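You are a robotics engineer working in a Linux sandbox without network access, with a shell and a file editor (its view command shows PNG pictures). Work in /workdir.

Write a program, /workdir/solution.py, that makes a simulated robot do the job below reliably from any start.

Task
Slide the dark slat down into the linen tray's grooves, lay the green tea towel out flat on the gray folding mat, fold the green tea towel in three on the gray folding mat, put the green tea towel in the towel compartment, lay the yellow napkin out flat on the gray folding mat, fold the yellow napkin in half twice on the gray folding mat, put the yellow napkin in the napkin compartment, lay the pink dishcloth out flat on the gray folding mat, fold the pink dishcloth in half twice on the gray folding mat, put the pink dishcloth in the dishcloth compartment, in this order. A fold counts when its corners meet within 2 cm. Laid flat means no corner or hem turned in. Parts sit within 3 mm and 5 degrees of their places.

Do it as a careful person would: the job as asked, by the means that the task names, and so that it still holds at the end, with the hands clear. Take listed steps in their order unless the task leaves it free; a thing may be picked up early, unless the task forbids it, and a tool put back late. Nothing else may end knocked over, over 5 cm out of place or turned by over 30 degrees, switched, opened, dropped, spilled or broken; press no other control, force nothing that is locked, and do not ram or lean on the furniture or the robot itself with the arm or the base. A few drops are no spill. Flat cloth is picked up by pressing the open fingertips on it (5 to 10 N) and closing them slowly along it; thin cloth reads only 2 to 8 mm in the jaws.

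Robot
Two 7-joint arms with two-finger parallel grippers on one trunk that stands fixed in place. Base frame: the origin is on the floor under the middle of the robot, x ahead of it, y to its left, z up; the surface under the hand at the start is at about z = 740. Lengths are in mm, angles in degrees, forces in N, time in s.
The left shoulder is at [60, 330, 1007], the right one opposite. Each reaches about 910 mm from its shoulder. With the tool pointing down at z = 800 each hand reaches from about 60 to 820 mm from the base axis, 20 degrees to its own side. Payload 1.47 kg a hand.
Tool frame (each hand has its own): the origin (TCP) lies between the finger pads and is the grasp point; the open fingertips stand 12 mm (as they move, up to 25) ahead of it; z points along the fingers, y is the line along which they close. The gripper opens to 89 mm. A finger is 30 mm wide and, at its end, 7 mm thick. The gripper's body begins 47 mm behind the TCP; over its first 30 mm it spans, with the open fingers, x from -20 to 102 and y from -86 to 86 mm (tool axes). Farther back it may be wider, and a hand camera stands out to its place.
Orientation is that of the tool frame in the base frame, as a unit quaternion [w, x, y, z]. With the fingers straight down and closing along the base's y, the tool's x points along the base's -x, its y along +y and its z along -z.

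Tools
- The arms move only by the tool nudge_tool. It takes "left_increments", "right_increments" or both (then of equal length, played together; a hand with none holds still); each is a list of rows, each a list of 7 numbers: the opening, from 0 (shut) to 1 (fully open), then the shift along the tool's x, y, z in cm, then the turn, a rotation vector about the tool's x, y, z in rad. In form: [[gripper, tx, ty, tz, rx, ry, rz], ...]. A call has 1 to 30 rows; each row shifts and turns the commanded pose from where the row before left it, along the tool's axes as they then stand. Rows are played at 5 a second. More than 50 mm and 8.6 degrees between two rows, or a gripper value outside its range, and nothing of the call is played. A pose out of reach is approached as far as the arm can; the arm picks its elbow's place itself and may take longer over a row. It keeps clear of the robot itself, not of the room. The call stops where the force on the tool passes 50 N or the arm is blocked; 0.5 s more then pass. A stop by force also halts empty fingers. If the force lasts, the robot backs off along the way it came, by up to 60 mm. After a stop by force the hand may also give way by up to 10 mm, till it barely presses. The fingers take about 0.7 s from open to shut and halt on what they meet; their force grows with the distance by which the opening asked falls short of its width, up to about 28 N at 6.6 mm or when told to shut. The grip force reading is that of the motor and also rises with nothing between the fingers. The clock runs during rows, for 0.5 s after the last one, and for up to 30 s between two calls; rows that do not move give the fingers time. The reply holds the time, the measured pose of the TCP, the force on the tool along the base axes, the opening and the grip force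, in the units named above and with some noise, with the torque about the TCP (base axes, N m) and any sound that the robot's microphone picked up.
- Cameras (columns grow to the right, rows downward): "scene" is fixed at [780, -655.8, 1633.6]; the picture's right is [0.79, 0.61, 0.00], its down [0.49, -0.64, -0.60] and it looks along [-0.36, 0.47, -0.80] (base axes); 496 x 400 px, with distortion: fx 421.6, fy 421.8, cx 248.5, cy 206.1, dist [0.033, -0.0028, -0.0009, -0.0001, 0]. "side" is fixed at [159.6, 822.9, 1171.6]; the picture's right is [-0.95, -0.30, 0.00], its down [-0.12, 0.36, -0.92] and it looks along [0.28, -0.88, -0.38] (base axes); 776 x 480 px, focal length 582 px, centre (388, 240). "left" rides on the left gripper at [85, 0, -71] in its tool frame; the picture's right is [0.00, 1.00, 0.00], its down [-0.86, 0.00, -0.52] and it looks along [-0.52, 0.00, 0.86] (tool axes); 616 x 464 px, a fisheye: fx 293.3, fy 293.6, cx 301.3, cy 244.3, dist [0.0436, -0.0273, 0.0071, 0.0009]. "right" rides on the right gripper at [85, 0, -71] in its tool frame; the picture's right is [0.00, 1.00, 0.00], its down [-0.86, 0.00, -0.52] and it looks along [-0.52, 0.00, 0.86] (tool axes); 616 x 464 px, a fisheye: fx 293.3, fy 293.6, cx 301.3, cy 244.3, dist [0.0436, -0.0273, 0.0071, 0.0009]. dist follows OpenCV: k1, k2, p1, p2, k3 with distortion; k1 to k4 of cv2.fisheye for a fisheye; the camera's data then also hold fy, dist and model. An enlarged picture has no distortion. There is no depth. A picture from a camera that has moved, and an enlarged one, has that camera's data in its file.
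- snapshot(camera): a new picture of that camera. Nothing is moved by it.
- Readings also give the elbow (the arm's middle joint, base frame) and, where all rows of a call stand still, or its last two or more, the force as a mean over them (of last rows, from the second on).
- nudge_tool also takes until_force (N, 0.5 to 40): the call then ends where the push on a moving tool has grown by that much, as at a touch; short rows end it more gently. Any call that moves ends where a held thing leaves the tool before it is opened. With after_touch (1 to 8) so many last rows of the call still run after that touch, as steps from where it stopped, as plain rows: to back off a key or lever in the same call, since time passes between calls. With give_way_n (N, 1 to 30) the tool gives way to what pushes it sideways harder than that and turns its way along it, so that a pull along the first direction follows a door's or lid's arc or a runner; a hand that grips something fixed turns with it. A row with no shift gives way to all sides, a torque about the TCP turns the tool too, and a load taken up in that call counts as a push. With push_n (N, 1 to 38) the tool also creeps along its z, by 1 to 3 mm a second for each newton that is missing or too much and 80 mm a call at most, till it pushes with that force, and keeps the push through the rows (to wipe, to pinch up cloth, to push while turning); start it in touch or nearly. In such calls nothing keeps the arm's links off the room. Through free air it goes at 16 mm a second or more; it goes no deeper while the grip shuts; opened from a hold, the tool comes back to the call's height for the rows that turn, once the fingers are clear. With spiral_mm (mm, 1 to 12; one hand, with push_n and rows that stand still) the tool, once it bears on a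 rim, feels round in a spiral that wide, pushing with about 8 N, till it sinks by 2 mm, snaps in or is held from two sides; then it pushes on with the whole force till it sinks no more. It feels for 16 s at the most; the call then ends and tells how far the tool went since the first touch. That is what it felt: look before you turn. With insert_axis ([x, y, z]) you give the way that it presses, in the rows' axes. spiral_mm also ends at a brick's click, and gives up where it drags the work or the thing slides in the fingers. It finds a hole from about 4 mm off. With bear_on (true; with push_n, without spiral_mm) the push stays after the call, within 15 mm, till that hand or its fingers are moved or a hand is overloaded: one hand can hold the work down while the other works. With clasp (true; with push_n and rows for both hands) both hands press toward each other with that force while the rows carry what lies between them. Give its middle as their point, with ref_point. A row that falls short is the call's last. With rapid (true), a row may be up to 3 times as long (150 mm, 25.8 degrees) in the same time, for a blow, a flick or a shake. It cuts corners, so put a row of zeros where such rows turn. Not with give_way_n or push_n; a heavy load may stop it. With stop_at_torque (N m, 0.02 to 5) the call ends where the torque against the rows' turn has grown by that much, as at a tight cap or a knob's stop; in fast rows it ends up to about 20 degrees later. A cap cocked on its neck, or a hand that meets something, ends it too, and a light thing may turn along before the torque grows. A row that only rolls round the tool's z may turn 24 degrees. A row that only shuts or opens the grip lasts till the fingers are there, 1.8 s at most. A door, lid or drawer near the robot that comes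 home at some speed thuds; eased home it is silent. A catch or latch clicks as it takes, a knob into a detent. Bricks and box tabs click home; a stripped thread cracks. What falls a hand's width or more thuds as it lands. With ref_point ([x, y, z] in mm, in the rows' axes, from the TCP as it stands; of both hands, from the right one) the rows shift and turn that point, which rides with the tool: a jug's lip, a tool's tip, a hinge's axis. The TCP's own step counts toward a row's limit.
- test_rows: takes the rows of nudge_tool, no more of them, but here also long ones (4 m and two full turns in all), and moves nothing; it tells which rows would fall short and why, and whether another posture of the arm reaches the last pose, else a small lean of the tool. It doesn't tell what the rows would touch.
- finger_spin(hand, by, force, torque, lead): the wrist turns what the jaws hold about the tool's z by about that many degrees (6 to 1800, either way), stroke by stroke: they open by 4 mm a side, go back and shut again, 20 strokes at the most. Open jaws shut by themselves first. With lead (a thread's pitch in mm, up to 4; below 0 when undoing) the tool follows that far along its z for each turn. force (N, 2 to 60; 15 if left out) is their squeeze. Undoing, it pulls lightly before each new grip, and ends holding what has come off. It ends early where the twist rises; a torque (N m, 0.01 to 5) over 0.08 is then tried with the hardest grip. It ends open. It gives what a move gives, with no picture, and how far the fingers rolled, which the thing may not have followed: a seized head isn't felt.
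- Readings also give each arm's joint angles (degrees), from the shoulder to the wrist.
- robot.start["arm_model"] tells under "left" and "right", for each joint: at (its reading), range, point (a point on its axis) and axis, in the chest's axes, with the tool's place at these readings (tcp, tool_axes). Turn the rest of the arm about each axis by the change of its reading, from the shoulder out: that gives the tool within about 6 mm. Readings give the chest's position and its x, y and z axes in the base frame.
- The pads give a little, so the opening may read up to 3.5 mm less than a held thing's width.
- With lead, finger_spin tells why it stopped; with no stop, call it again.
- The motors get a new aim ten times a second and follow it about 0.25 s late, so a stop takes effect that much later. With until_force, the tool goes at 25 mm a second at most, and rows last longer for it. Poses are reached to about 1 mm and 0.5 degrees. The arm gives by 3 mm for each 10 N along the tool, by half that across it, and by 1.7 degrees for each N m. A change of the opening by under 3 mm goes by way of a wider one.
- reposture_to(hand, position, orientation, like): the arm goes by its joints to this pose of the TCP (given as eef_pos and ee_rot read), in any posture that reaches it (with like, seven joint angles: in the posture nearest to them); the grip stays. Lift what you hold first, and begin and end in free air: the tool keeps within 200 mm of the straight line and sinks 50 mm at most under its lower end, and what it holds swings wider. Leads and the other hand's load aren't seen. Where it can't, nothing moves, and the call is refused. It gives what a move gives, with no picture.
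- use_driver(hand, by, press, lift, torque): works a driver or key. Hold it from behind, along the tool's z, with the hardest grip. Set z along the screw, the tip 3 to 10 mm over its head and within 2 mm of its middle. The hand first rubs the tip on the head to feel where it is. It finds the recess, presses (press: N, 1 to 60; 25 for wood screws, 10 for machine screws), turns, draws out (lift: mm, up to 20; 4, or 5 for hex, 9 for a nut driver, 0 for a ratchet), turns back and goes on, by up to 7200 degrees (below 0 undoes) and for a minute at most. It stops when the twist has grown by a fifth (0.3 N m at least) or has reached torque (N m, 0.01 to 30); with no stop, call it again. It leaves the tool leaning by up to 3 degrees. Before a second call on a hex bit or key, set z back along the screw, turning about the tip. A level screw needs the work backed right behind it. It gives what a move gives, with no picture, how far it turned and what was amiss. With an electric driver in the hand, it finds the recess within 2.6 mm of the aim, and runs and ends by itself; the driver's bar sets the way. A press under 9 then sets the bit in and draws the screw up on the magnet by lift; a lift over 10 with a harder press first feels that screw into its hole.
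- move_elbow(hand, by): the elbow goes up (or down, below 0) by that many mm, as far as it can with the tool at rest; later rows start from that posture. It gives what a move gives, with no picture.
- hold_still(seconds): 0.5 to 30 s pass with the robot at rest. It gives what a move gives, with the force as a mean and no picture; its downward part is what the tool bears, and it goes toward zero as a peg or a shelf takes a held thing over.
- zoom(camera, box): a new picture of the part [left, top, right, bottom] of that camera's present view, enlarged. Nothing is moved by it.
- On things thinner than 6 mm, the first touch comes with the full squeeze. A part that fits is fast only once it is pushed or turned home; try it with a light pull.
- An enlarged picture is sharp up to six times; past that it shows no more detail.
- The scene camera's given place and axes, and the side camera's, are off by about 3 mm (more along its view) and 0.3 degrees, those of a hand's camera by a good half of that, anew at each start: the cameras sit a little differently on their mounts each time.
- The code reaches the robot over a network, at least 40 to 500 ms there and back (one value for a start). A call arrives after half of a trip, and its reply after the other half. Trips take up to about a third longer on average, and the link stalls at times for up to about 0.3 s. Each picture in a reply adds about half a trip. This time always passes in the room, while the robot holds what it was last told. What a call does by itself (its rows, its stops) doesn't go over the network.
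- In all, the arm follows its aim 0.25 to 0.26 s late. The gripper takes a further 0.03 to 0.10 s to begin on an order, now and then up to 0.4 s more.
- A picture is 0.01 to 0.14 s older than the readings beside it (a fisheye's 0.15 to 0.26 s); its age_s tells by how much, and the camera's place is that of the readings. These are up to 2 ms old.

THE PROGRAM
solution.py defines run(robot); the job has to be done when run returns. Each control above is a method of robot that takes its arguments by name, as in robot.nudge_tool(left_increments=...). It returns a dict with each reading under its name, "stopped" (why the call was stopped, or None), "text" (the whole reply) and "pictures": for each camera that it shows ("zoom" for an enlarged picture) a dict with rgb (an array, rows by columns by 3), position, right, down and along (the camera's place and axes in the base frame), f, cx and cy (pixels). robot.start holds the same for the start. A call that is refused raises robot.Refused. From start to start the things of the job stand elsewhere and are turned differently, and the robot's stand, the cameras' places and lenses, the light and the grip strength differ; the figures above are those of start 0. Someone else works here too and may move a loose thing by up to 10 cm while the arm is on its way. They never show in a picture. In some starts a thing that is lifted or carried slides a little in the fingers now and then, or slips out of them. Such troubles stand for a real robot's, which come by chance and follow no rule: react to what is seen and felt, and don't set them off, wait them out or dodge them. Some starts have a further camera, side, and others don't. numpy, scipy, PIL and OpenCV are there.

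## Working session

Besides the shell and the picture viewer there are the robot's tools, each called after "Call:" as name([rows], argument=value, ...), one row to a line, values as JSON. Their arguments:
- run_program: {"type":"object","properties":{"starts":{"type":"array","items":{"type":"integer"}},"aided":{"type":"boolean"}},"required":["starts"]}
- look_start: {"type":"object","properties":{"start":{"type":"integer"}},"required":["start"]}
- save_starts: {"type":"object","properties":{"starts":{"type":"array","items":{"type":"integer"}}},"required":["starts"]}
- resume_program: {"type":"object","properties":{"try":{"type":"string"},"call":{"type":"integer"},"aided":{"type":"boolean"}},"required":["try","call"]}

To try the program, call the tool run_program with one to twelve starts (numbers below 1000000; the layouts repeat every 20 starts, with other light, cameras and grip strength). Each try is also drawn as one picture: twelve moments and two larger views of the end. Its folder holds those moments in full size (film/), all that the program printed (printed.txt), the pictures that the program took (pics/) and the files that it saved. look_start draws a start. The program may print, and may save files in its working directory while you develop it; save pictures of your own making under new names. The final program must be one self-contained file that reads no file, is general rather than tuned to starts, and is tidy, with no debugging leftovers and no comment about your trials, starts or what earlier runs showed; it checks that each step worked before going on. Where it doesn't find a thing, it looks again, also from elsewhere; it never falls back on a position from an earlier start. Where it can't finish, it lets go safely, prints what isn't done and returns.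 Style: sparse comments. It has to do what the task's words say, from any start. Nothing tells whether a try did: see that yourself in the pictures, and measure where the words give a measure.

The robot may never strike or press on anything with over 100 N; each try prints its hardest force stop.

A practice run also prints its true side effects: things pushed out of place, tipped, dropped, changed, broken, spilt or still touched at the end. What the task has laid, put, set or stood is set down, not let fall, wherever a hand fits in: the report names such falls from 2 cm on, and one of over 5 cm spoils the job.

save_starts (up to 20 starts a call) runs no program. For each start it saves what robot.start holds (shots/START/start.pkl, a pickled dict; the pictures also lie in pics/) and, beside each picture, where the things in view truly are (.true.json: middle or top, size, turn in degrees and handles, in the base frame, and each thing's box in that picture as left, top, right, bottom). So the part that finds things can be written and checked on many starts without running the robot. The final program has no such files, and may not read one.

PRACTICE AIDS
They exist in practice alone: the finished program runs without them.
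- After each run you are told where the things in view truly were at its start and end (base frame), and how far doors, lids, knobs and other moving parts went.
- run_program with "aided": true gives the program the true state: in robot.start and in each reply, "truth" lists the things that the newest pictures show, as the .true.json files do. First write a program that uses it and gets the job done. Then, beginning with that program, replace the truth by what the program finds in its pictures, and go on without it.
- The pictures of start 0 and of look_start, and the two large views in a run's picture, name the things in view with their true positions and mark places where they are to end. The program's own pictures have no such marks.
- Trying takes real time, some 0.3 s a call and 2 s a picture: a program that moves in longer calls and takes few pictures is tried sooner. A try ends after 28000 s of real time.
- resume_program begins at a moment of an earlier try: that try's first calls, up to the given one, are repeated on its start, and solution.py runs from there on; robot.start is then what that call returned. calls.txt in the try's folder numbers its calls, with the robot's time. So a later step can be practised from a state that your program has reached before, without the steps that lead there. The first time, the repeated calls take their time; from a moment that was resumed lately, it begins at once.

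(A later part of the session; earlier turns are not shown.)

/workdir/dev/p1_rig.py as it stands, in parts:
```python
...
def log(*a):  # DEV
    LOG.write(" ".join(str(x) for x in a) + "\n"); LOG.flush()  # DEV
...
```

View /tmp/o.png

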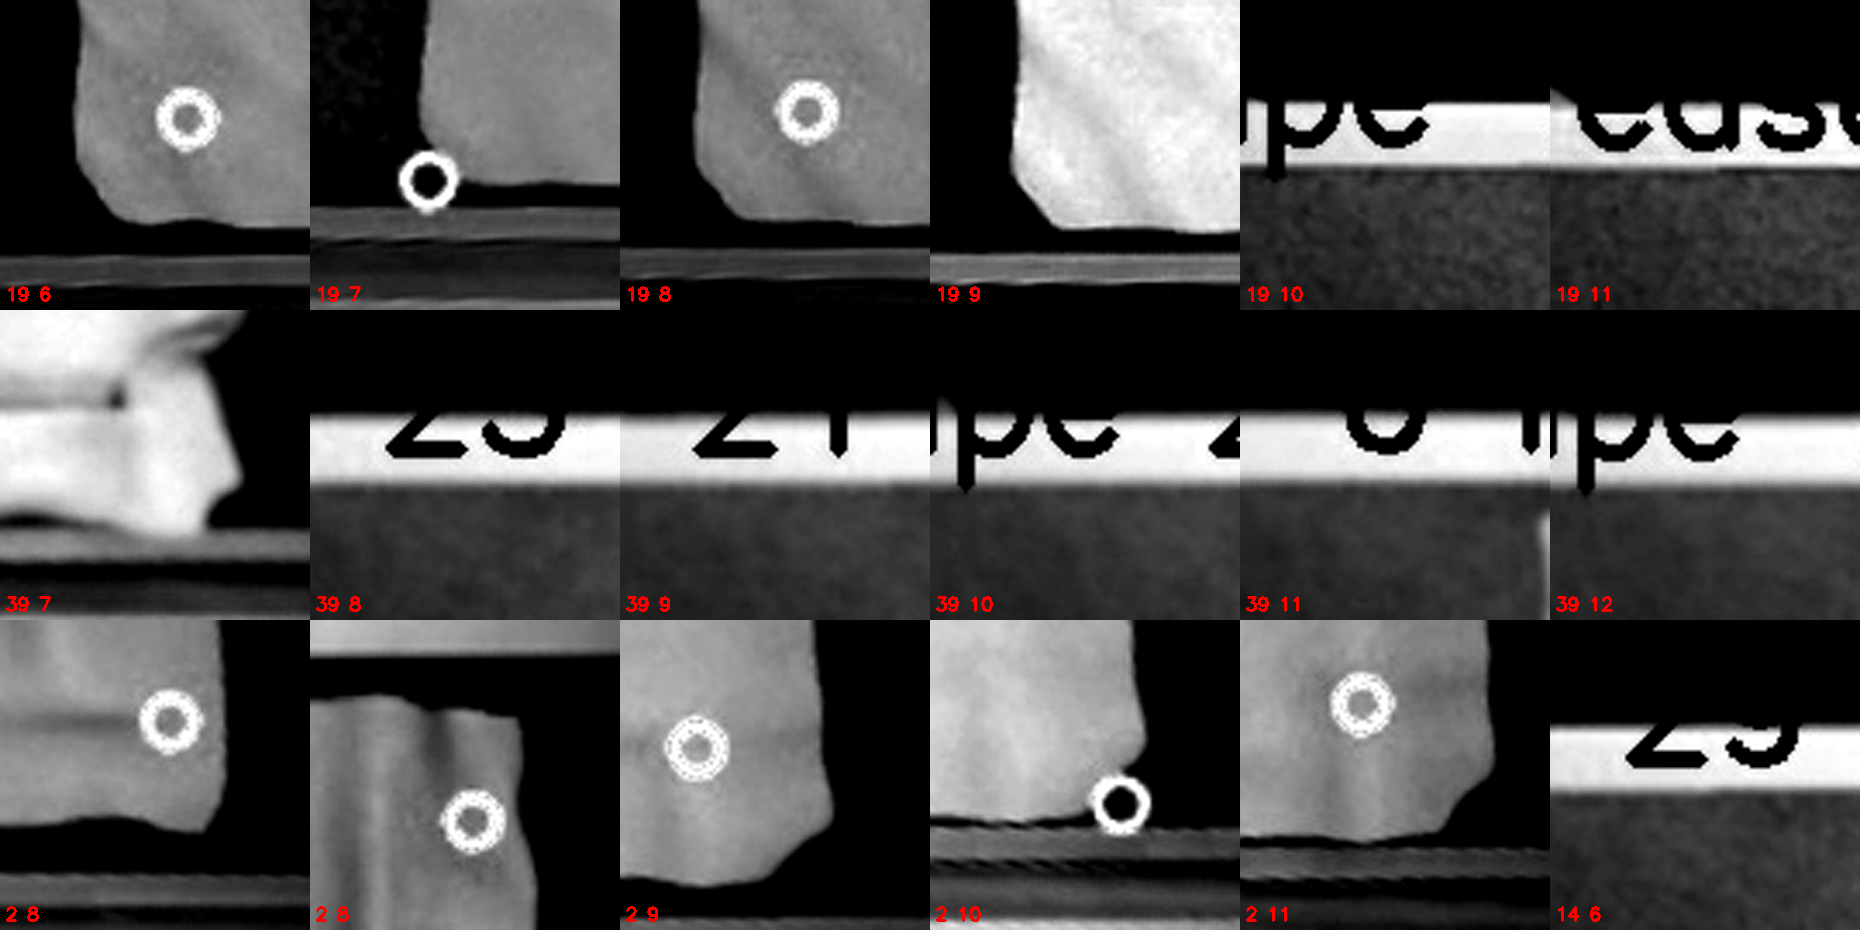

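```bash
cd /workdir; cat dev/p2_see.py; cat dev/t.py; cat dev/st.sh
```

```text
def project(picture, points):
    """Pixels of a hand camera's fisheye picture at which these points show."""
    d = np.asarray(points, float) - picture["position"]
    x, y, z = d @ picture["right"], d @ picture["down"], d @ picture["along"]
    r = np.hypot(x, y) + 1e-9
    t = np.arctan2(r, z)
    scale = t * (1 + sum(k * np.minimum(t, 1.3) ** (2 * i + 2) for i, k in enumerate(picture["dist"]))) / r
    return np.stack([picture["f"] * x * scale + picture["cx"], picture["fy"] * y * scale + picture["cy"]], -1)


def clear_part(picture, width):
    """The pixels of a hand camera that neither the gripper nor the lens's rim hides."""
    rows, cols = picture["rgb"].shape[:2]
    v, u = np.mgrid[:rows, :cols]
    u, v = np.abs(u - picture["cx"]), v - picture["cy"]
    gap = 1.25 * width
    finger = (v > 22 + 0.2 * width) & (u > gap - 12 - 0.3 * np.clip(v - 40, 0, 60)) & (u < gap + 45 + 0.9 * (v - 22))
    return (~finger & (v < 150) & (np.hypot(u, v) < 318)).astype(np.uint8)


class Plan:
    """A picture laid out on a level plane, rows along x and columns along y."""

    def __init__(self, view, centre, size, z, res=1.0):
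        picture, clear, white = view
        self.origin, self.res, self.z = np.subtract(centre[:2], np.divide(size, 2)), res, z
        self.eye = np.array(picture["position"], float)
        rows, cols = (math.ceil(side / res / 4) for side in size)
        coarse = np.moveaxis(np.mgrid[:rows, :cols], 0, -1) * 4 + 1.5
        points = np.dstack([self.place(coarse), np.full((rows, cols), z)])
        uv = cv2.resize(project(picture, points).astype(np.float32), (cols * 4, rows * 4))
        self.rgb = cv2.remap(picture["rgb"], uv, None, cv2.INTER_CUBIC).astype(np.float32) / white
        self.seen = cv2.remap(clear, uv, None, cv2.INTER_NEAREST) > 0
        level = np.log(cv2.GaussianBlur(self.rgb, (0, 0), 0.8) + 4)
        self.red, self.blue = level[..., 0] - level[..., 1], level[..., 2] - level[..., 1]
        self.light = np.exp(level[..., 1]) - 4

    def place(self, cells):
        return self.origin + np.asarray(cells, float) * self.res

    def cell(self, points):
        return (np.asarray(points, float) - self.origin) / self.res

    def sample(self, layer, points):
        cells = np.moveaxis(self.cell(points), -1, 0)
        return ndimage.map_coordinates(np.asarray(layer, np.float32), cells, order=1)

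    def grid(self):
        return self.place(np.moveaxis(np.mgrid[:self.seen.shape[0], :self.seen.shape[1]], 0, -1))

    def colour(self, name):
        """Pixels surely of that colour, and pixels that may be."""
        r, b = self.red, self.blue
        if name == "green":
            sure, maybe = (r < -0.15) & (b < -0.15), r + 0.45 * b < -0.085
            maybe &= r < 0.035
        elif name == "yellow":
            sure, maybe = (b < -0.75) & (r < -0.36 * b), (b < -0.38) & (r < -0.42 * b)
        else:
            sure, maybe = (r > 0.25) & (b > -0.15), (r + 0.5 * b > 0.09) & (b > -0.2)
        return sure & self.seen & (self.light > 12), maybe & self.seen

    def likeness(self, name):
        """From -1 to 1, how much each cell looks like that thing; 0 where it may be hidden."""
        r, b = self.red, self.blue
        dark_wood = np.minimum(r + 0.55 * b - 0.105, -0.08 - b) / 0.04
        cloth = np.any([self.colour(c)[0] for c in CLOTHS], axis=0)
        if name == "slat":
            level, hidden = dark_wood, (self.light < 22) & (np.hypot(r, b) < 0.2)
        elif name == "tray":
            level, hidden = np.minimum(r - 0.17, -0.33 - b) / 0.08, cloth | (dark_wood > 0.6)
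        else:
            level, hidden = np.minimum(b + 0.055, 0.1 - np.abs(r)) / 0.04, cloth
        return np.clip(level, -1, 1) * (self.seen & ~hidden)

    def patches(self, name, least):
        """The places of the cells of each patch of at least that area that looks like the thing."""
        mask = cv2.GaussianBlur(self.likeness(name).astype(np.float32), (0, 0), 1.2 / self.res) > 0.15
        labels, count = ndimage.label(mask)
        sizes = np.bincount(labels.ravel())[1:] * self.res ** 2
        return [self.place(np.argwhere(labels == i + 1)) for i in np.argsort(-sizes) if sizes[i] >= least]

    def shadow(self, points):
        """Where points in space show on the plane."""
        d = np.asarray(points, float) - self.eye
        return self.eye[:2] + d[..., :2] * (self.z - self.eye[2]) / np.minimum(d[..., 2:], -5.0)

    def cloth_mask(self, name):
        sure, maybe = self.colour(name)
        disc = lambda mm: cv2.getStructuringElement(cv2.MORPH_ELLIPSE, (int(mm / self.res) | 1,) * 2)
        sure = cv2.morphologyEx(sure.astype(np.uint8), cv2.MORPH_OPEN, disc(3))
        mask = ((maybe & (cv2.dilate(sure, disc(33)) > 0)) | (sure > 0)).astype(np.uint8)
        mask = cv2.morphologyEx(cv2.morphologyEx(mask, cv2.MORPH_CLOSE, disc(5)), cv2.MORPH_OPEN, disc(3))
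        labels, count = ndimage.label(mask)
        if not count:
            return mask > 0
        weight = ndimage.sum(sure, labels, range(1, count + 1))
        return ndimage.binary_fill_holes(labels == 1 + np.argmax(weight)) & (weight.max() * self.res ** 2 > 300)


class Tip(NamedTuple):
    """A point of a cloth's outline, with the directions and straight lengths of its two edges."""
    at: np.ndarray
    angle: float
    inward: np.ndarray
    edges: tuple
    runs: tuple
    index: int

    @property
    def squareness(self):
        """From 0 to 1, how much it looks like a free corner of the cloth."""
        return math.exp(-((self.angle - 90) / 22) ** 2) * min(1, min(self.runs) / 50)


class Shape:
    """A cloth's outline as seen from above, a point every millimetre."""

    def __init__(self, plan, mask):
        self.plan, self.mask = plan, mask
        self.area = mask.sum() * plan.res ** 2
        self.centre = plan.place(ndimage.center_of_mass(mask))
        self.whole = bool(plan.seen[ndimage.binary_dilation(mask, iterations=3)].all()
                          and not (mask[[0, -1]].any() or mask[:, [0, -1]].any()))
        line = max(cv2.findContours(mask.astype(np.uint8), cv2.RETR_EXTERNAL, cv2.CHAIN_APPROX_NONE)[0], key=len)
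        line = ndimage.gaussian_filter1d(plan.place(line[:, 0, ::-1]), 1.5, axis=0, mode="wrap")
        if cv2.contourArea(line.astype(np.float32), True) < 0:
            line = line[::-1]
        line = np.vstack([line, line[:1]])
        along = np.r_[0, np.cumsum(np.linalg.norm(np.diff(line, axis=0), axis=1))]
        self.line = np.stack([np.interp(np.arange(int(along[-1])), along, line[:, i]) for i in (0, 1)], 1)
        self.tips, self.quad = self.find_tips(), Quad(self.line)
        other = ((plan.red > 0.16) | (plan.red < -0.1)) & plan.seen & ~ndimage.binary_dilation(mask, iterations=4)
        self.room = ndimage.distance_transform_edt(~ndimage.binary_opening(other, iterations=2)) * plan.res
        level = cv2.GaussianBlur(np.log(plan.light + 4), (0, 0), 1.0)
        self.slope = np.gradient(level) * ndimage.binary_erosion(mask, iterations=5)

    def weave(self, a, b, inward):
        """Up to 1, how well the pattern follows the line from a to b, on its inner side and in its worse half."""
        points = np.linspace(a, b, 120)[:, None] + np.arange(10, 50, 2)[:, None] * inward
        slope = self.plan.sample(self.slope[0], points) + 1j * self.plan.sample(self.slope[1], points)
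        turned = (np.abs(slope) * np.exp(4j * (np.angle(slope) - math.radians(bearing(b - a))))).reshape(2, -1)
        return float((turned.real.sum(1) / (np.abs(turned).sum(1) + 1e-9)).min())

    def edge(self, way, aside):
        """The outermost reach of the middle of the side that faces that way, its direction and the length behind it."""
        c = self.quad.facing(way)
        out, middle = -perp(unit(c[1] - c[0])), (c[0] + c[1]) / 2
        near = self.line[np.abs((self.line - middle) @ perp(out)) < aside]
        return middle + out * ((near - middle) @ out).max(), out, (dist(c[0], c[3]) + dist(c[1], c[2])) / 2

    def span(self, first, last):
        way = 1 if last >= first else -1
        return self.line[np.arange(first, last + way, way) % len(self.line)]

    def run(self, index, way):
        """How far the outline goes on nearly straight."""
        for length in range(20, len(self.line) // 2, 5):
            part = self.span(index + 3 * way, index + length * way)
            if np.abs((part - part[0]) @ perp(unit(part[-1] - part[0]))).max() > 2.5 + 0.035 * length:
                break
        return length - 5

    def find_tips(self):
        ahead, back = np.roll(self.line, -16, 0) - self.line, np.roll(self.line, 16, 0) - self.line
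        cross = ahead[:, 0] * back[:, 1] - ahead[:, 1] * back[:, 0]
        angle = np.degrees(np.arctan2(cross, (ahead * back).sum(1))) % 360
        tips = []
        for i in np.flatnonzero((angle == ndimage.minimum_filter1d(angle, 31, mode="wrap")) & (angle < 150)):
            runs = self.run(i, 1), self.run(i, -1)
            lines = []
            for way, length in zip((1, -1), runs):
                part = self.span(i + 4 * way, i + min(length, 45) * way)
                axis = np.linalg.svd(part - part.mean(0))[2][0]
                lines.append((part.mean(0), axis * np.sign(axis @ (part[-1] - part[0]))))
            (p, a), (q, b) = lines
            at = p + a * ((q - p) @ perp(b)) / (a @ perp(b) + 1e-9)
            at = self.line[i] + unit(at - self.line[i]) * min(dist(at, self.line[i]), 4.0)
            opening = (bearing(b) - bearing(a)) % 360
            tips.append(Tip(at, opening, heading(bearing(a) + opening / 2), (a, b), runs, int(i)))
        return tips


def white_of(picture):
    """The camera's colour cast, from the mat: the bluest of the large gray areas in view."""
    rgb = cv2.blur(picture["rgb"], (5, 5))[:280:3, 100:-100:3].reshape(-1, 3).astype(float) + 4
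    tint = np.log(rgb[:, [0, 2]] / rgb[:, [1]])
    tint = tint[(np.linalg.norm(tint, axis=1) < 0.28) & (rgb[:, 1] > 40) & (rgb[:, 1] < 135)]
    if len(tint) < 200:
        return np.ones(3, np.float32)
    centre = np.median(tint[np.argsort(tint[:, 0] - 2 * tint[:, 1])[:max(200, len(tint) // 4)]], axis=0)
    for _ in range(3):
        centre = np.median(tint[np.linalg.norm(tint - centre, axis=1) < 0.04], axis=0)
    return np.exp([centre[0], 0.0, centre[1]]).astype(np.float32)


class Quad:
    """The four straight sides that fit an outline best, corners counter-clockwise."""

    def __init__(self, line):
        self.corners = cv2.boxPoints(cv2.minAreaRect(line.astype(np.float32))).astype(float)
        if cv2.contourArea(self.corners.astype(np.float32), True) < 0:
            self.corners = self.corners[::-1]
        for band in (30, 14, 8):
            sides = []
            for a, b in zip(self.corners, np.roll(self.corners, -1, 0)):
                along, across = (line - a) @ unit(b - a) / dist(a, b), (line - a) @ perp(unit(b - a))
                part = line[(along > 0.08) & (along < 0.92) & (np.abs(across) < band)]
                part = part if len(part) > 20 else np.array([a, b])
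                sides.append((part.mean(0), np.linalg.svd(part - part.mean(0), full_matrices=False)[2][0]))
            self.corners = np.array([p + a * ((q - p) @ perp(b)) / (a @ perp(b) + 1e-9)
                                     for (p, a), (q, b) in zip(np.roll(np.array(sides), 1, 0), sides)])
        self.centre = self.corners.mean(0)
        self.sides = np.roll(self.corners, -1, 0) - self.corners
        self.lengths = np.linalg.norm(self.sides, axis=1)
        rim = np.linspace(self.corners, self.corners + self.sides, 40, axis=1)
        self.gaps = np.linalg.norm(rim[:, :, None] - line[::2], axis=3).min(2)  # from along each side to the outline
        self.ears = self.gaps[:, 0].copy()  # how much each corner lacks, going by its gap or its blunt tip
        for k in range(4):
            inward = unit(unit(self.sides[k]) - unit(self.sides[k - 1]))
            depth = line @ inward
            self.ears[k] = max(self.ears[k], np.ptp(line[depth < depth.min() + 4] @ perp(inward)) / 2 - 0.5)
        self.misfit = float(self.gaps.max())

    def facing(self, way):
        """Corners (front right, front left, back left, back right) seen along that bearing."""
        first = int(np.argmax(self.sides @ heading(way + 90) / self.lengths))
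        return np.roll(self.corners, -first, 0)


CORNERS = np.array(list(itertools.product((-0.5, 0.5), repeat=3)))
EDGES = np.array([(i, i | bit) for i in range(8) for bit in (1, 2, 4) if not i & bit])


class Box(NamedTuple):
    """A block in space; the columns of `axes` are its own x, y and z."""
    centre: np.ndarray
    axes: np.ndarray
    size: tuple

    @classmethod
    def level(cls, xy, foot, yaw, size):
        return cls(np.array([*xy, foot + size[2] / 2]), Rotation.from_euler("z", yaw, degrees=True).as_matrix(), size)

    @property
    def xy(self):
        return self.centre[:2]

    @property
    def yaw(self):
        return bearing(self.axes[:, 0])

    def at(self, x=0.0, y=0.0, z=0.0):
        return self.centre + self.axes @ [x, y, z]

    def local(self, xy):
        return (np.asarray(xy, float) - self.xy) @ self.axes[:2, :2]

    def covers(self, xy, margin=0.0):
        return (np.abs(self.local(xy)) < np.array(self.size[:2]) / 2 + margin).all(-1)

    def room(self, xy, way):
        """How far it is from a place on the block to its edge, going that way."""
        local, way = self.local(xy), way @ self.axes[:2, :2]
        k = int(np.argmax(np.abs(way)))
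        return self.size[k] / 2 - local[k] * np.sign(way[k])

    def corners(self):
        return self.centre + (CORNERS * self.size) @ self.axes.T

    def moved(self, step):
        """Shifted (mm) and turned (degrees) along and about its own axes."""
        turn = cv2.Rodrigues(np.radians(np.asarray(step[3:], float)))[0]
        return Box(self.at(*step[:3]), self.axes @ turn, self.size)

    def summed(self, plan, sums):
        """The sum of a layer over the block's silhouette, from the layer's running sums along its rows."""
        a, b = plan.cell(plan.shadow(self.corners()))[EDGES.T]
        first, last = min(a[:, 0].min(), b[:, 0].min()), max(a[:, 0].max(), b[:, 0].max())
        rows = first + (last - first) * np.linspace(0.004, 0.996, 125)
        t = (rows[:, None] - a[:, 0]) / (b[:, 0] - a[:, 0] + 1e-9)
        cols, on = a[:, 1] + t * (b[:, 1] - a[:, 1]) + 0.5, (t >= 0) & (t <= 1)
        ends = np.r_[np.where(on, cols, 1e6).min(1), np.where(on, cols, -1e6).max(1)]
        value = ndimage.map_coordinates(sums, [np.r_[rows, rows] + 1, ends], order=1, mode="nearest")
        return (value[125:] - value[:125]).mean() * (last - first) * plan.res ** 2

    def fitted(self, plans, name, spread, rounds=2):
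        """The nearby pose whose silhouettes match best, and how well, from 0 to 1; `spread` frees the six moves."""
        running = lambda layer: np.cumsum(np.pad(layer, 1), axis=1, dtype=np.float32)
        layers = [p.likeness(name) for p in plans]
        sums, free, box = [running(layer) for layer in layers], np.diag(spread)[np.flatnonzero(spread)], self
        score = lambda b, tables=sums: sum(b.summed(p, t) for p, t in zip(plans, tables))
        for k in range(rounds):
            simplex = np.vstack([np.zeros(len(free)), np.eye(len(free))]) * (-0.4) ** k
            best = optimize.minimize(lambda x: -score(box.moved(x @ free)), simplex[0], method="Nelder-Mead",
                                     bounds=[(-6, 6)] * len(free),
                                     options=dict(initial_simplex=simplex, xatol=0.01, fatol=0.5, maxfev=400))
            box = box.moved(best.x @ free)
        wider = box._replace(size=tuple(s + 10 for s in box.size))
        alike, seen = [running(layer > 0) for layer in layers], [running(layer != 0) for layer in layers]
        inside = score(box, alike)
        return box, inside / max(score(wider, alike) + score(box, seen) - inside, 0.3 * box.size[0] * box.size[1])
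import sys,os,glob,traceback; sys.path.insert(0,'/workdir/dev'); os.makedirs('/tmp/mk',exist_ok=True); os.chdir('/tmp/mk')
from mock import *
src=''.join(open(f).read() for f in sorted(glob.glob('/workdir/dev/p[0-9]_*.py')))
Mock.zoom=lambda s,camera,box:{'pictures':{'zoom':{'rgb':np.full((4,4,3),9,np.uint8)}}}
a,b=int(sys.argv[1]),int(sys.argv[2])
for idx in range(a,b):
    rng=np.random.default_rng(idx)
    name='GYK'[idx%3]; n={'G':'green','Y':'yellow','K':'pink'}[name]
    heap={'G':rect((374,-418),110,170,10),'Y':rect((387,293),120,170,30),'K':rect((540,346),80,170,0)}[name]
    def blob():
        k=rng.integers(3,8); t=np.sort(rng.uniform(0,6.28,k)); r=rng.uniform(70,190,k)
        return np.c_[400+rng.normal(0,25)+0.75*r*np.cos(t),-70+rng.normal(0,40)+r*np.sin(t)]
    cone=[[[390,-250],[310,0],[480,120],[500,-40]] if idx%2 else rect((400,-70),240,200,25*idx)]
    if idx>=6: cone+=[blob() for _ in range(3)]
    c=np.array([400,-70])+(rng.normal(0,8,2) if idx>=6 else 0); y=rng.normal(0,4)
    L={'Y':260,'K':256}.get(name)
    seq=[heap]+cone+([rect(c,250,416,y),rect(c,270,416,y),rect((400,-70),270,416,2),rect((400,60),270,140),rect((652,-314),140,270)] if name=='G' else [rect(c,L,235,y),rect(c,L,L,y),rect((400,-70),L,L,3),rect((404,-10),L,130,y),rect((404,-10),130,130,y),rect((652,-53 if name=='Y' else 131),130,130)])
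    g={}; exec(src.replace('{"green": jobs[1:], "yellow": jobs[2:], "pink": jobs[:1:-1]}[VAR["cloth"]]','jobs[1:]'),g); m=Mock(idx%20,[[(n,p)] for p in seq]); m.t=31
    def survey(self): self.tray=g['Box'].level((652,-130),740,0,g['TRAY_SIZE']); self.mat=g['Box'].level((401,-70),740,0,g['MAT_SIZE'])
    g['Bench'].survey=survey; g['Bench'].recheck_tray=lambda s,v:None; g['Slat'].install=lambda s:True
    g['CLOTHS']={n:g['CLOTHS'][n]}
    oplan=g['Rig'].plan
    def plan(self,*a):
        c=oplan(self,*a)
        for h,ps in c.items():
            j=max(abs(g['wrist_turn'](h,p.xy,p.yaw)) for p in ps[1:]); st=max(g['stretch_of'](h,p) for p in ps[1:])
            if j>160 or st>645: print('  LIMIT',idx,h,round(j),round(st),np.round(ps[-1]),[f.name for f in traceback.extract_stack()[-6:-2]])
        return c
    g['Rig'].plan=plan
    try: g['run'](m)
    except Exception: traceback.print_exc(limit=-3)
    print('==',idx,n,round(m.t),m.k,len(seq),g['SAVED'])
cd /workdir; for d in runs/$1_start*; do echo -n "${d##*start}: "; grep -h -E '^(STATE|SETBACK)' $d/log.txt | awk '$1=="SETBACK"{printf "! "; next} {if($2!=c){printf "[%s] ",substr($2,1,1); c=$2}; if($3=="None")printf "."; else printf " %s@%s ", $3, $4; t=$4} END{print " end", t}'; done
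```

```bash
cd /workdir; for f in runs/0[23]*_start*/log.txt; do grep -H -E "^(EXCESS|STATE|LOOK|PINCH)" $f | grep -B1 -A4 "STATE green 0" | cut -c6-150; done | head -90; diff <(sed -n '/def fold_in_three/,/def halve/p' dev_028/p7_cloth.py) <(sed -n '/def fold_in_three/,/def halve/p' dev/p7_cloth.py)
```

```text
028_start13/log.txt:LOOK green area 110348.0 True [266. 421. 266. 406.] misfit 8.9 [6. 5. 9. 6.] [398. -37.] yaw -3
028_start13/log.txt:STATE green 0 282
028_start13/log.txt:PINCH [('left', 10.0), ('right', 2.7)]
028_start13/log.txt:LOOK green area 40603.0 True [277. 148. 273. 146.] misfit 7.2 [4. 7. 1. 3.] [404. 103.] yaw -3
028_start13/log.txt:EXCESS 1 [10.6  9.8  6.8  7.7]
028_start13/log.txt:STATE green 1 300
028_start15/log.txt:LOOK green area 109612.0 True [269. 416. 259. 411.] misfit 5.9 [5. 1. 5. 6.] [409. -41.] yaw 0
028_start15/log.txt:STATE green 0 421
028_start15/log.txt:PINCH [('left', 2.4), ('right', 2.5)]
028_start15/log.txt:LOOK green area 39597.0 True [272. 143. 270. 147.] misfit 8.9 [5. 4. 9. 2.] [409.  92.] yaw 1
028_start15/log.txt:EXCESS 1 [7.9 5.4 6.5 9.1]
028_start15/log.txt:STATE green 1 441
028_start19/log.txt:LOOK green area 108951.0 True [266. 407. 265. 411.] misfit 7.7 [5. 8. 5. 3.] [395. -46.] yaw -0
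028_start19/log.txt:STATE green 0 130
028_start19/log.txt:PINCH [('left', 2.9), ('right', 9.5)]
028_start19/log.txt:LOOK green area 39589.0 True [272. 144. 269. 147.] misfit 5.6 [6. 4. 1. 3.] [396.  88.] yaw -0
028_start19/log.txt:EXCESS 1 [ 6.2  7.9  3.6 10.3]
028_start19/log.txt:STATE green 1 146

028_start19/log.txt:LOOK green area 109774.0 True [413. 265. 411. 266.] misfit 6.9 [7. 6. 2. 7.] [406. -44.] yaw 1
028_start19/log.txt:STATE green 0 326
028_start19/log.txt:PINCH [('left', 2.6), ('right', 2.4)]
028_start19/log.txt:LOOK green area 39072.0 True [142. 274. 145. 265.] misfit 5.7 [2. 4. 6. 2.] [405.  87.] yaw 1
028_start19/log.txt:EXCESS 1 [-0.9  5.1  8.7  7.7]
028_start19/log.txt:STATE green 1 342
028_start40/log.txt:LOOK green area 111175.0 True [414. 270. 412. 267.] misfit 6.4 [4. 6. 5. 6.] [404. -45.] yaw -0
028_start40/log.txt:STATE green 0 208
028_start40/log.txt:PINCH [('left', 2.2), ('right', 4.3)]
028_start40/log.txt:LOOK green area 39496.0 True [140. 277. 146. 270.] misfit 4.2 [1. 4. 4. 1.] [405.  91.] yaw -1
028_start40/log.txt:EXCESS 1 [1.3 1.9 8.3 8.5]
028_start40/log.txt:STATE green 1 227

028_start40/log.txt:LOOK green area 109446.0 True [410. 270. 411. 261.] misfit 9.2 [9. 9. 1. 2.] [409. -47.] yaw -0
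028_start40/log.txt:STATE green 0 439
028_start5/log.txt:LOOK green area 107675.0 True [261. 412. 264. 406.] misfit 8.0 [7. 7. 2. 8.] [408. -45.] yaw -3
028_start5/log.txt:STATE green 0 265
028_start5/log.txt:PINCH [('left', 2.2), ('right', 3.2)]
028_start5/log.txt:LOOK green area 41616.0 True [286. 143. 267. 159.] misfit 21.2 [21. 12.  1.  2.] [412.  82.] yaw 2
028_start5/log.txt:EXCESS 1 [23.2  6.3  5.  23. ]
028_start5/log.txt:STATE green None 284
028_start7/log.txt:LOOK green area 112368.0 True [271. 416. 268. 413.] misfit 5.4 [5. 2. 1. 2.] [403. -42.] yaw -1
028_start7/log.txt:STATE green 0 335
028_start7/log.txt:PINCH [('left', 2.2), ('right', 2.5)]
028_start7/log.txt:LOOK green area 40421.0 True [275. 145. 276. 146.] misfit 7.1 [4. 7. 5. 2.] [404.  94.] yaw -0
028_start7/log.txt:EXCESS 1 [5.9 6.8 7.3 7.9]
028_start7/log.txt:STATE green 1 353
035_start1/log.txt:LOOK green area 112254.0 True [270. 416. 267. 416.] misfit 6.0 [3. 5. 6. 1.] [408. -33.] yaw -1
035_start1/log.txt:STATE green 0 316
035_start1/log.txt:PINCH [('left', 3.9), ('right', 2.8)]
035_start1/log.txt:LOOK green area 40535.0 True [139. 280. 150. 275.] misfit 9.6 [ 1.  3. 10.  1.] [411. 105.] yaw -0
035_start1/log.txt:EXCESS 1 [ 6.1  0.6 11.9 11.3]
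035_start1/log.txt:STATE green 1 336
035_start15/log.txt:LOOK green area 110166.0 True [268. 414. 264. 407.] misfit 8.7 [1. 4. 9. 3.] [404. -46.] yaw -2
035_start15/log.txt:STATE green 0 347
035_start15/log.txt:PINCH [('left', 3.8), ('right', 5.6)]
035_start15/log.txt:LOOK green area 39034.0 True [273. 136. 273. 146.] misfit 5.4 [2. 1. 1. 1.] [407.  88.] yaw 1
035_start15/log.txt:EXCESS 1 [ 6.2 -1.4  6.2  9.2]
035_start15/log.txt:STATE green 1 367
16c16
<                           at(front - ahead * (ridge / 2 + 4), 8)), step=25)
---
>                           at(front - ahead * (ridge / 2 + 4), 8)), step=25, rest=1)
```

```bash
cd /workdir; ls runs/028_start*/near* 2>/dev/null; python3 - <<'E'
import cv2,numpy as np,glob,re
ims=[]
for f in ['runs/035_start1/near12_fold.jpg','runs/035_start15/near13_fold.jpg']:
    im=cv2.imread(f); H,W=im.shape[:2]; im=im[int(H*.2):int(H*.97),int(W*.25):int(W*.8)]
    ims.append(cv2.resize(np.clip(im*(215/np.percentile(im.max(2),95)),0,255).astype(np.uint8),(470,660),interpolation=cv2.INTER_CUBIC))
for s in (13,15,19,40,7,5):
    t=open(f'runs/028_start{s}/log.txt').read()
    m=re.search(r'STATE green 0.*?STATE green \w+.*?SAVE (\d+)',t,re.S); k=int(m.group(1))
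    im=cv2.imread(f'runs/028_start{s}/top{k:02d}.jpg')[35:365,385:620]
    im=cv2.resize(np.clip(im*(235/np.percentile(im.max(2),92)),0,255).astype(np.uint8),(470,660),interpolation=cv2.INTER_CUBIC); cv2.putText(im,str(s),(5,650),0,0.8,(0,255,255),2); ims.append(im)
cv2.imwrite('/tmp/o.png',np.vstack([np.hstack(ims[:4]),np.hstack(ims[4:])]))
E
```

```text
runs/028_start13/near13_fold.jpg
runs/028_start13/near15_end.jpg
runs/028_start19/near06_fold.jpg
runs/028_start19/near15_fold.jpg
runs/028_start2/near13_fold.jpg
runs/028_start2/near15_end.jpg
runs/028_start40/near09_fold.jpg
runs/028_start7/near14_fold.jpg
runs/028_start7/near16_end.jpgTraceback (most recent call last):
  File "<stdin>", line 8, in <module>
AttributeError: 'NoneType' object has no attribute 'group'
```

View /tmp/o.png

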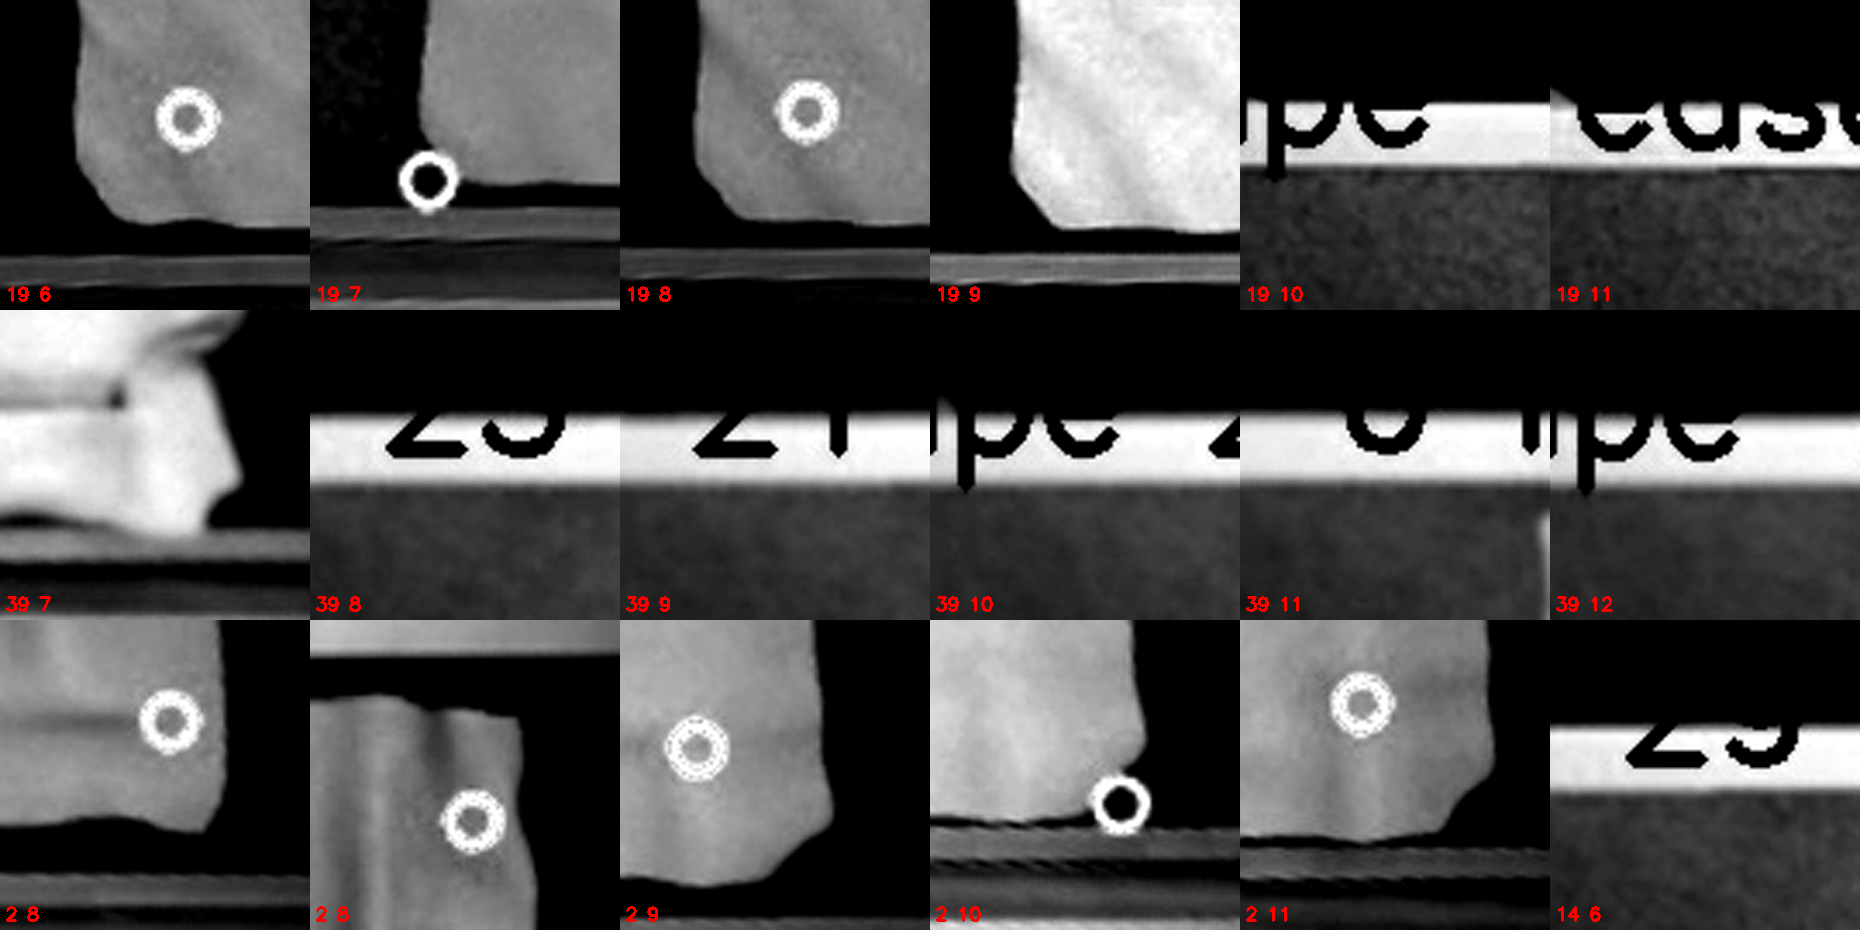

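```bash
cd /workdir; python3 - <<'E'
import cv2,numpy as np,glob,re
ims=[]
for f in ['035_start1/near12_fold','035_start15/near13_fold','028_start13/near13_fold','028_start19/near06_fold','028_start19/near15_fold','028_start40/near09_fold','028_start7/near14_fold','028_start7/near16_end']:
    im=cv2.imread('runs/'+f+'.jpg'); H,W=im.shape[:2]
    if 'fold' in f: im=im[int(H*.15):int(H*.99),int(W*.22):int(W*.82)]
    im=cv2.resize(np.clip(im*(215/np.percentile(im.max(2),95)),0,255).astype(np.uint8),(470,660),interpolation=cv2.INTER_CUBIC); cv2.putText(im,f,(5,650),0,0.7,(0,255,255),2); ims.append(im)
cv2.imwrite('/tmp/o.png',np.vstack([np.hstack(ims[:4]),np.hstack(ims[4:])]))
E
```

```text
(no output)
```

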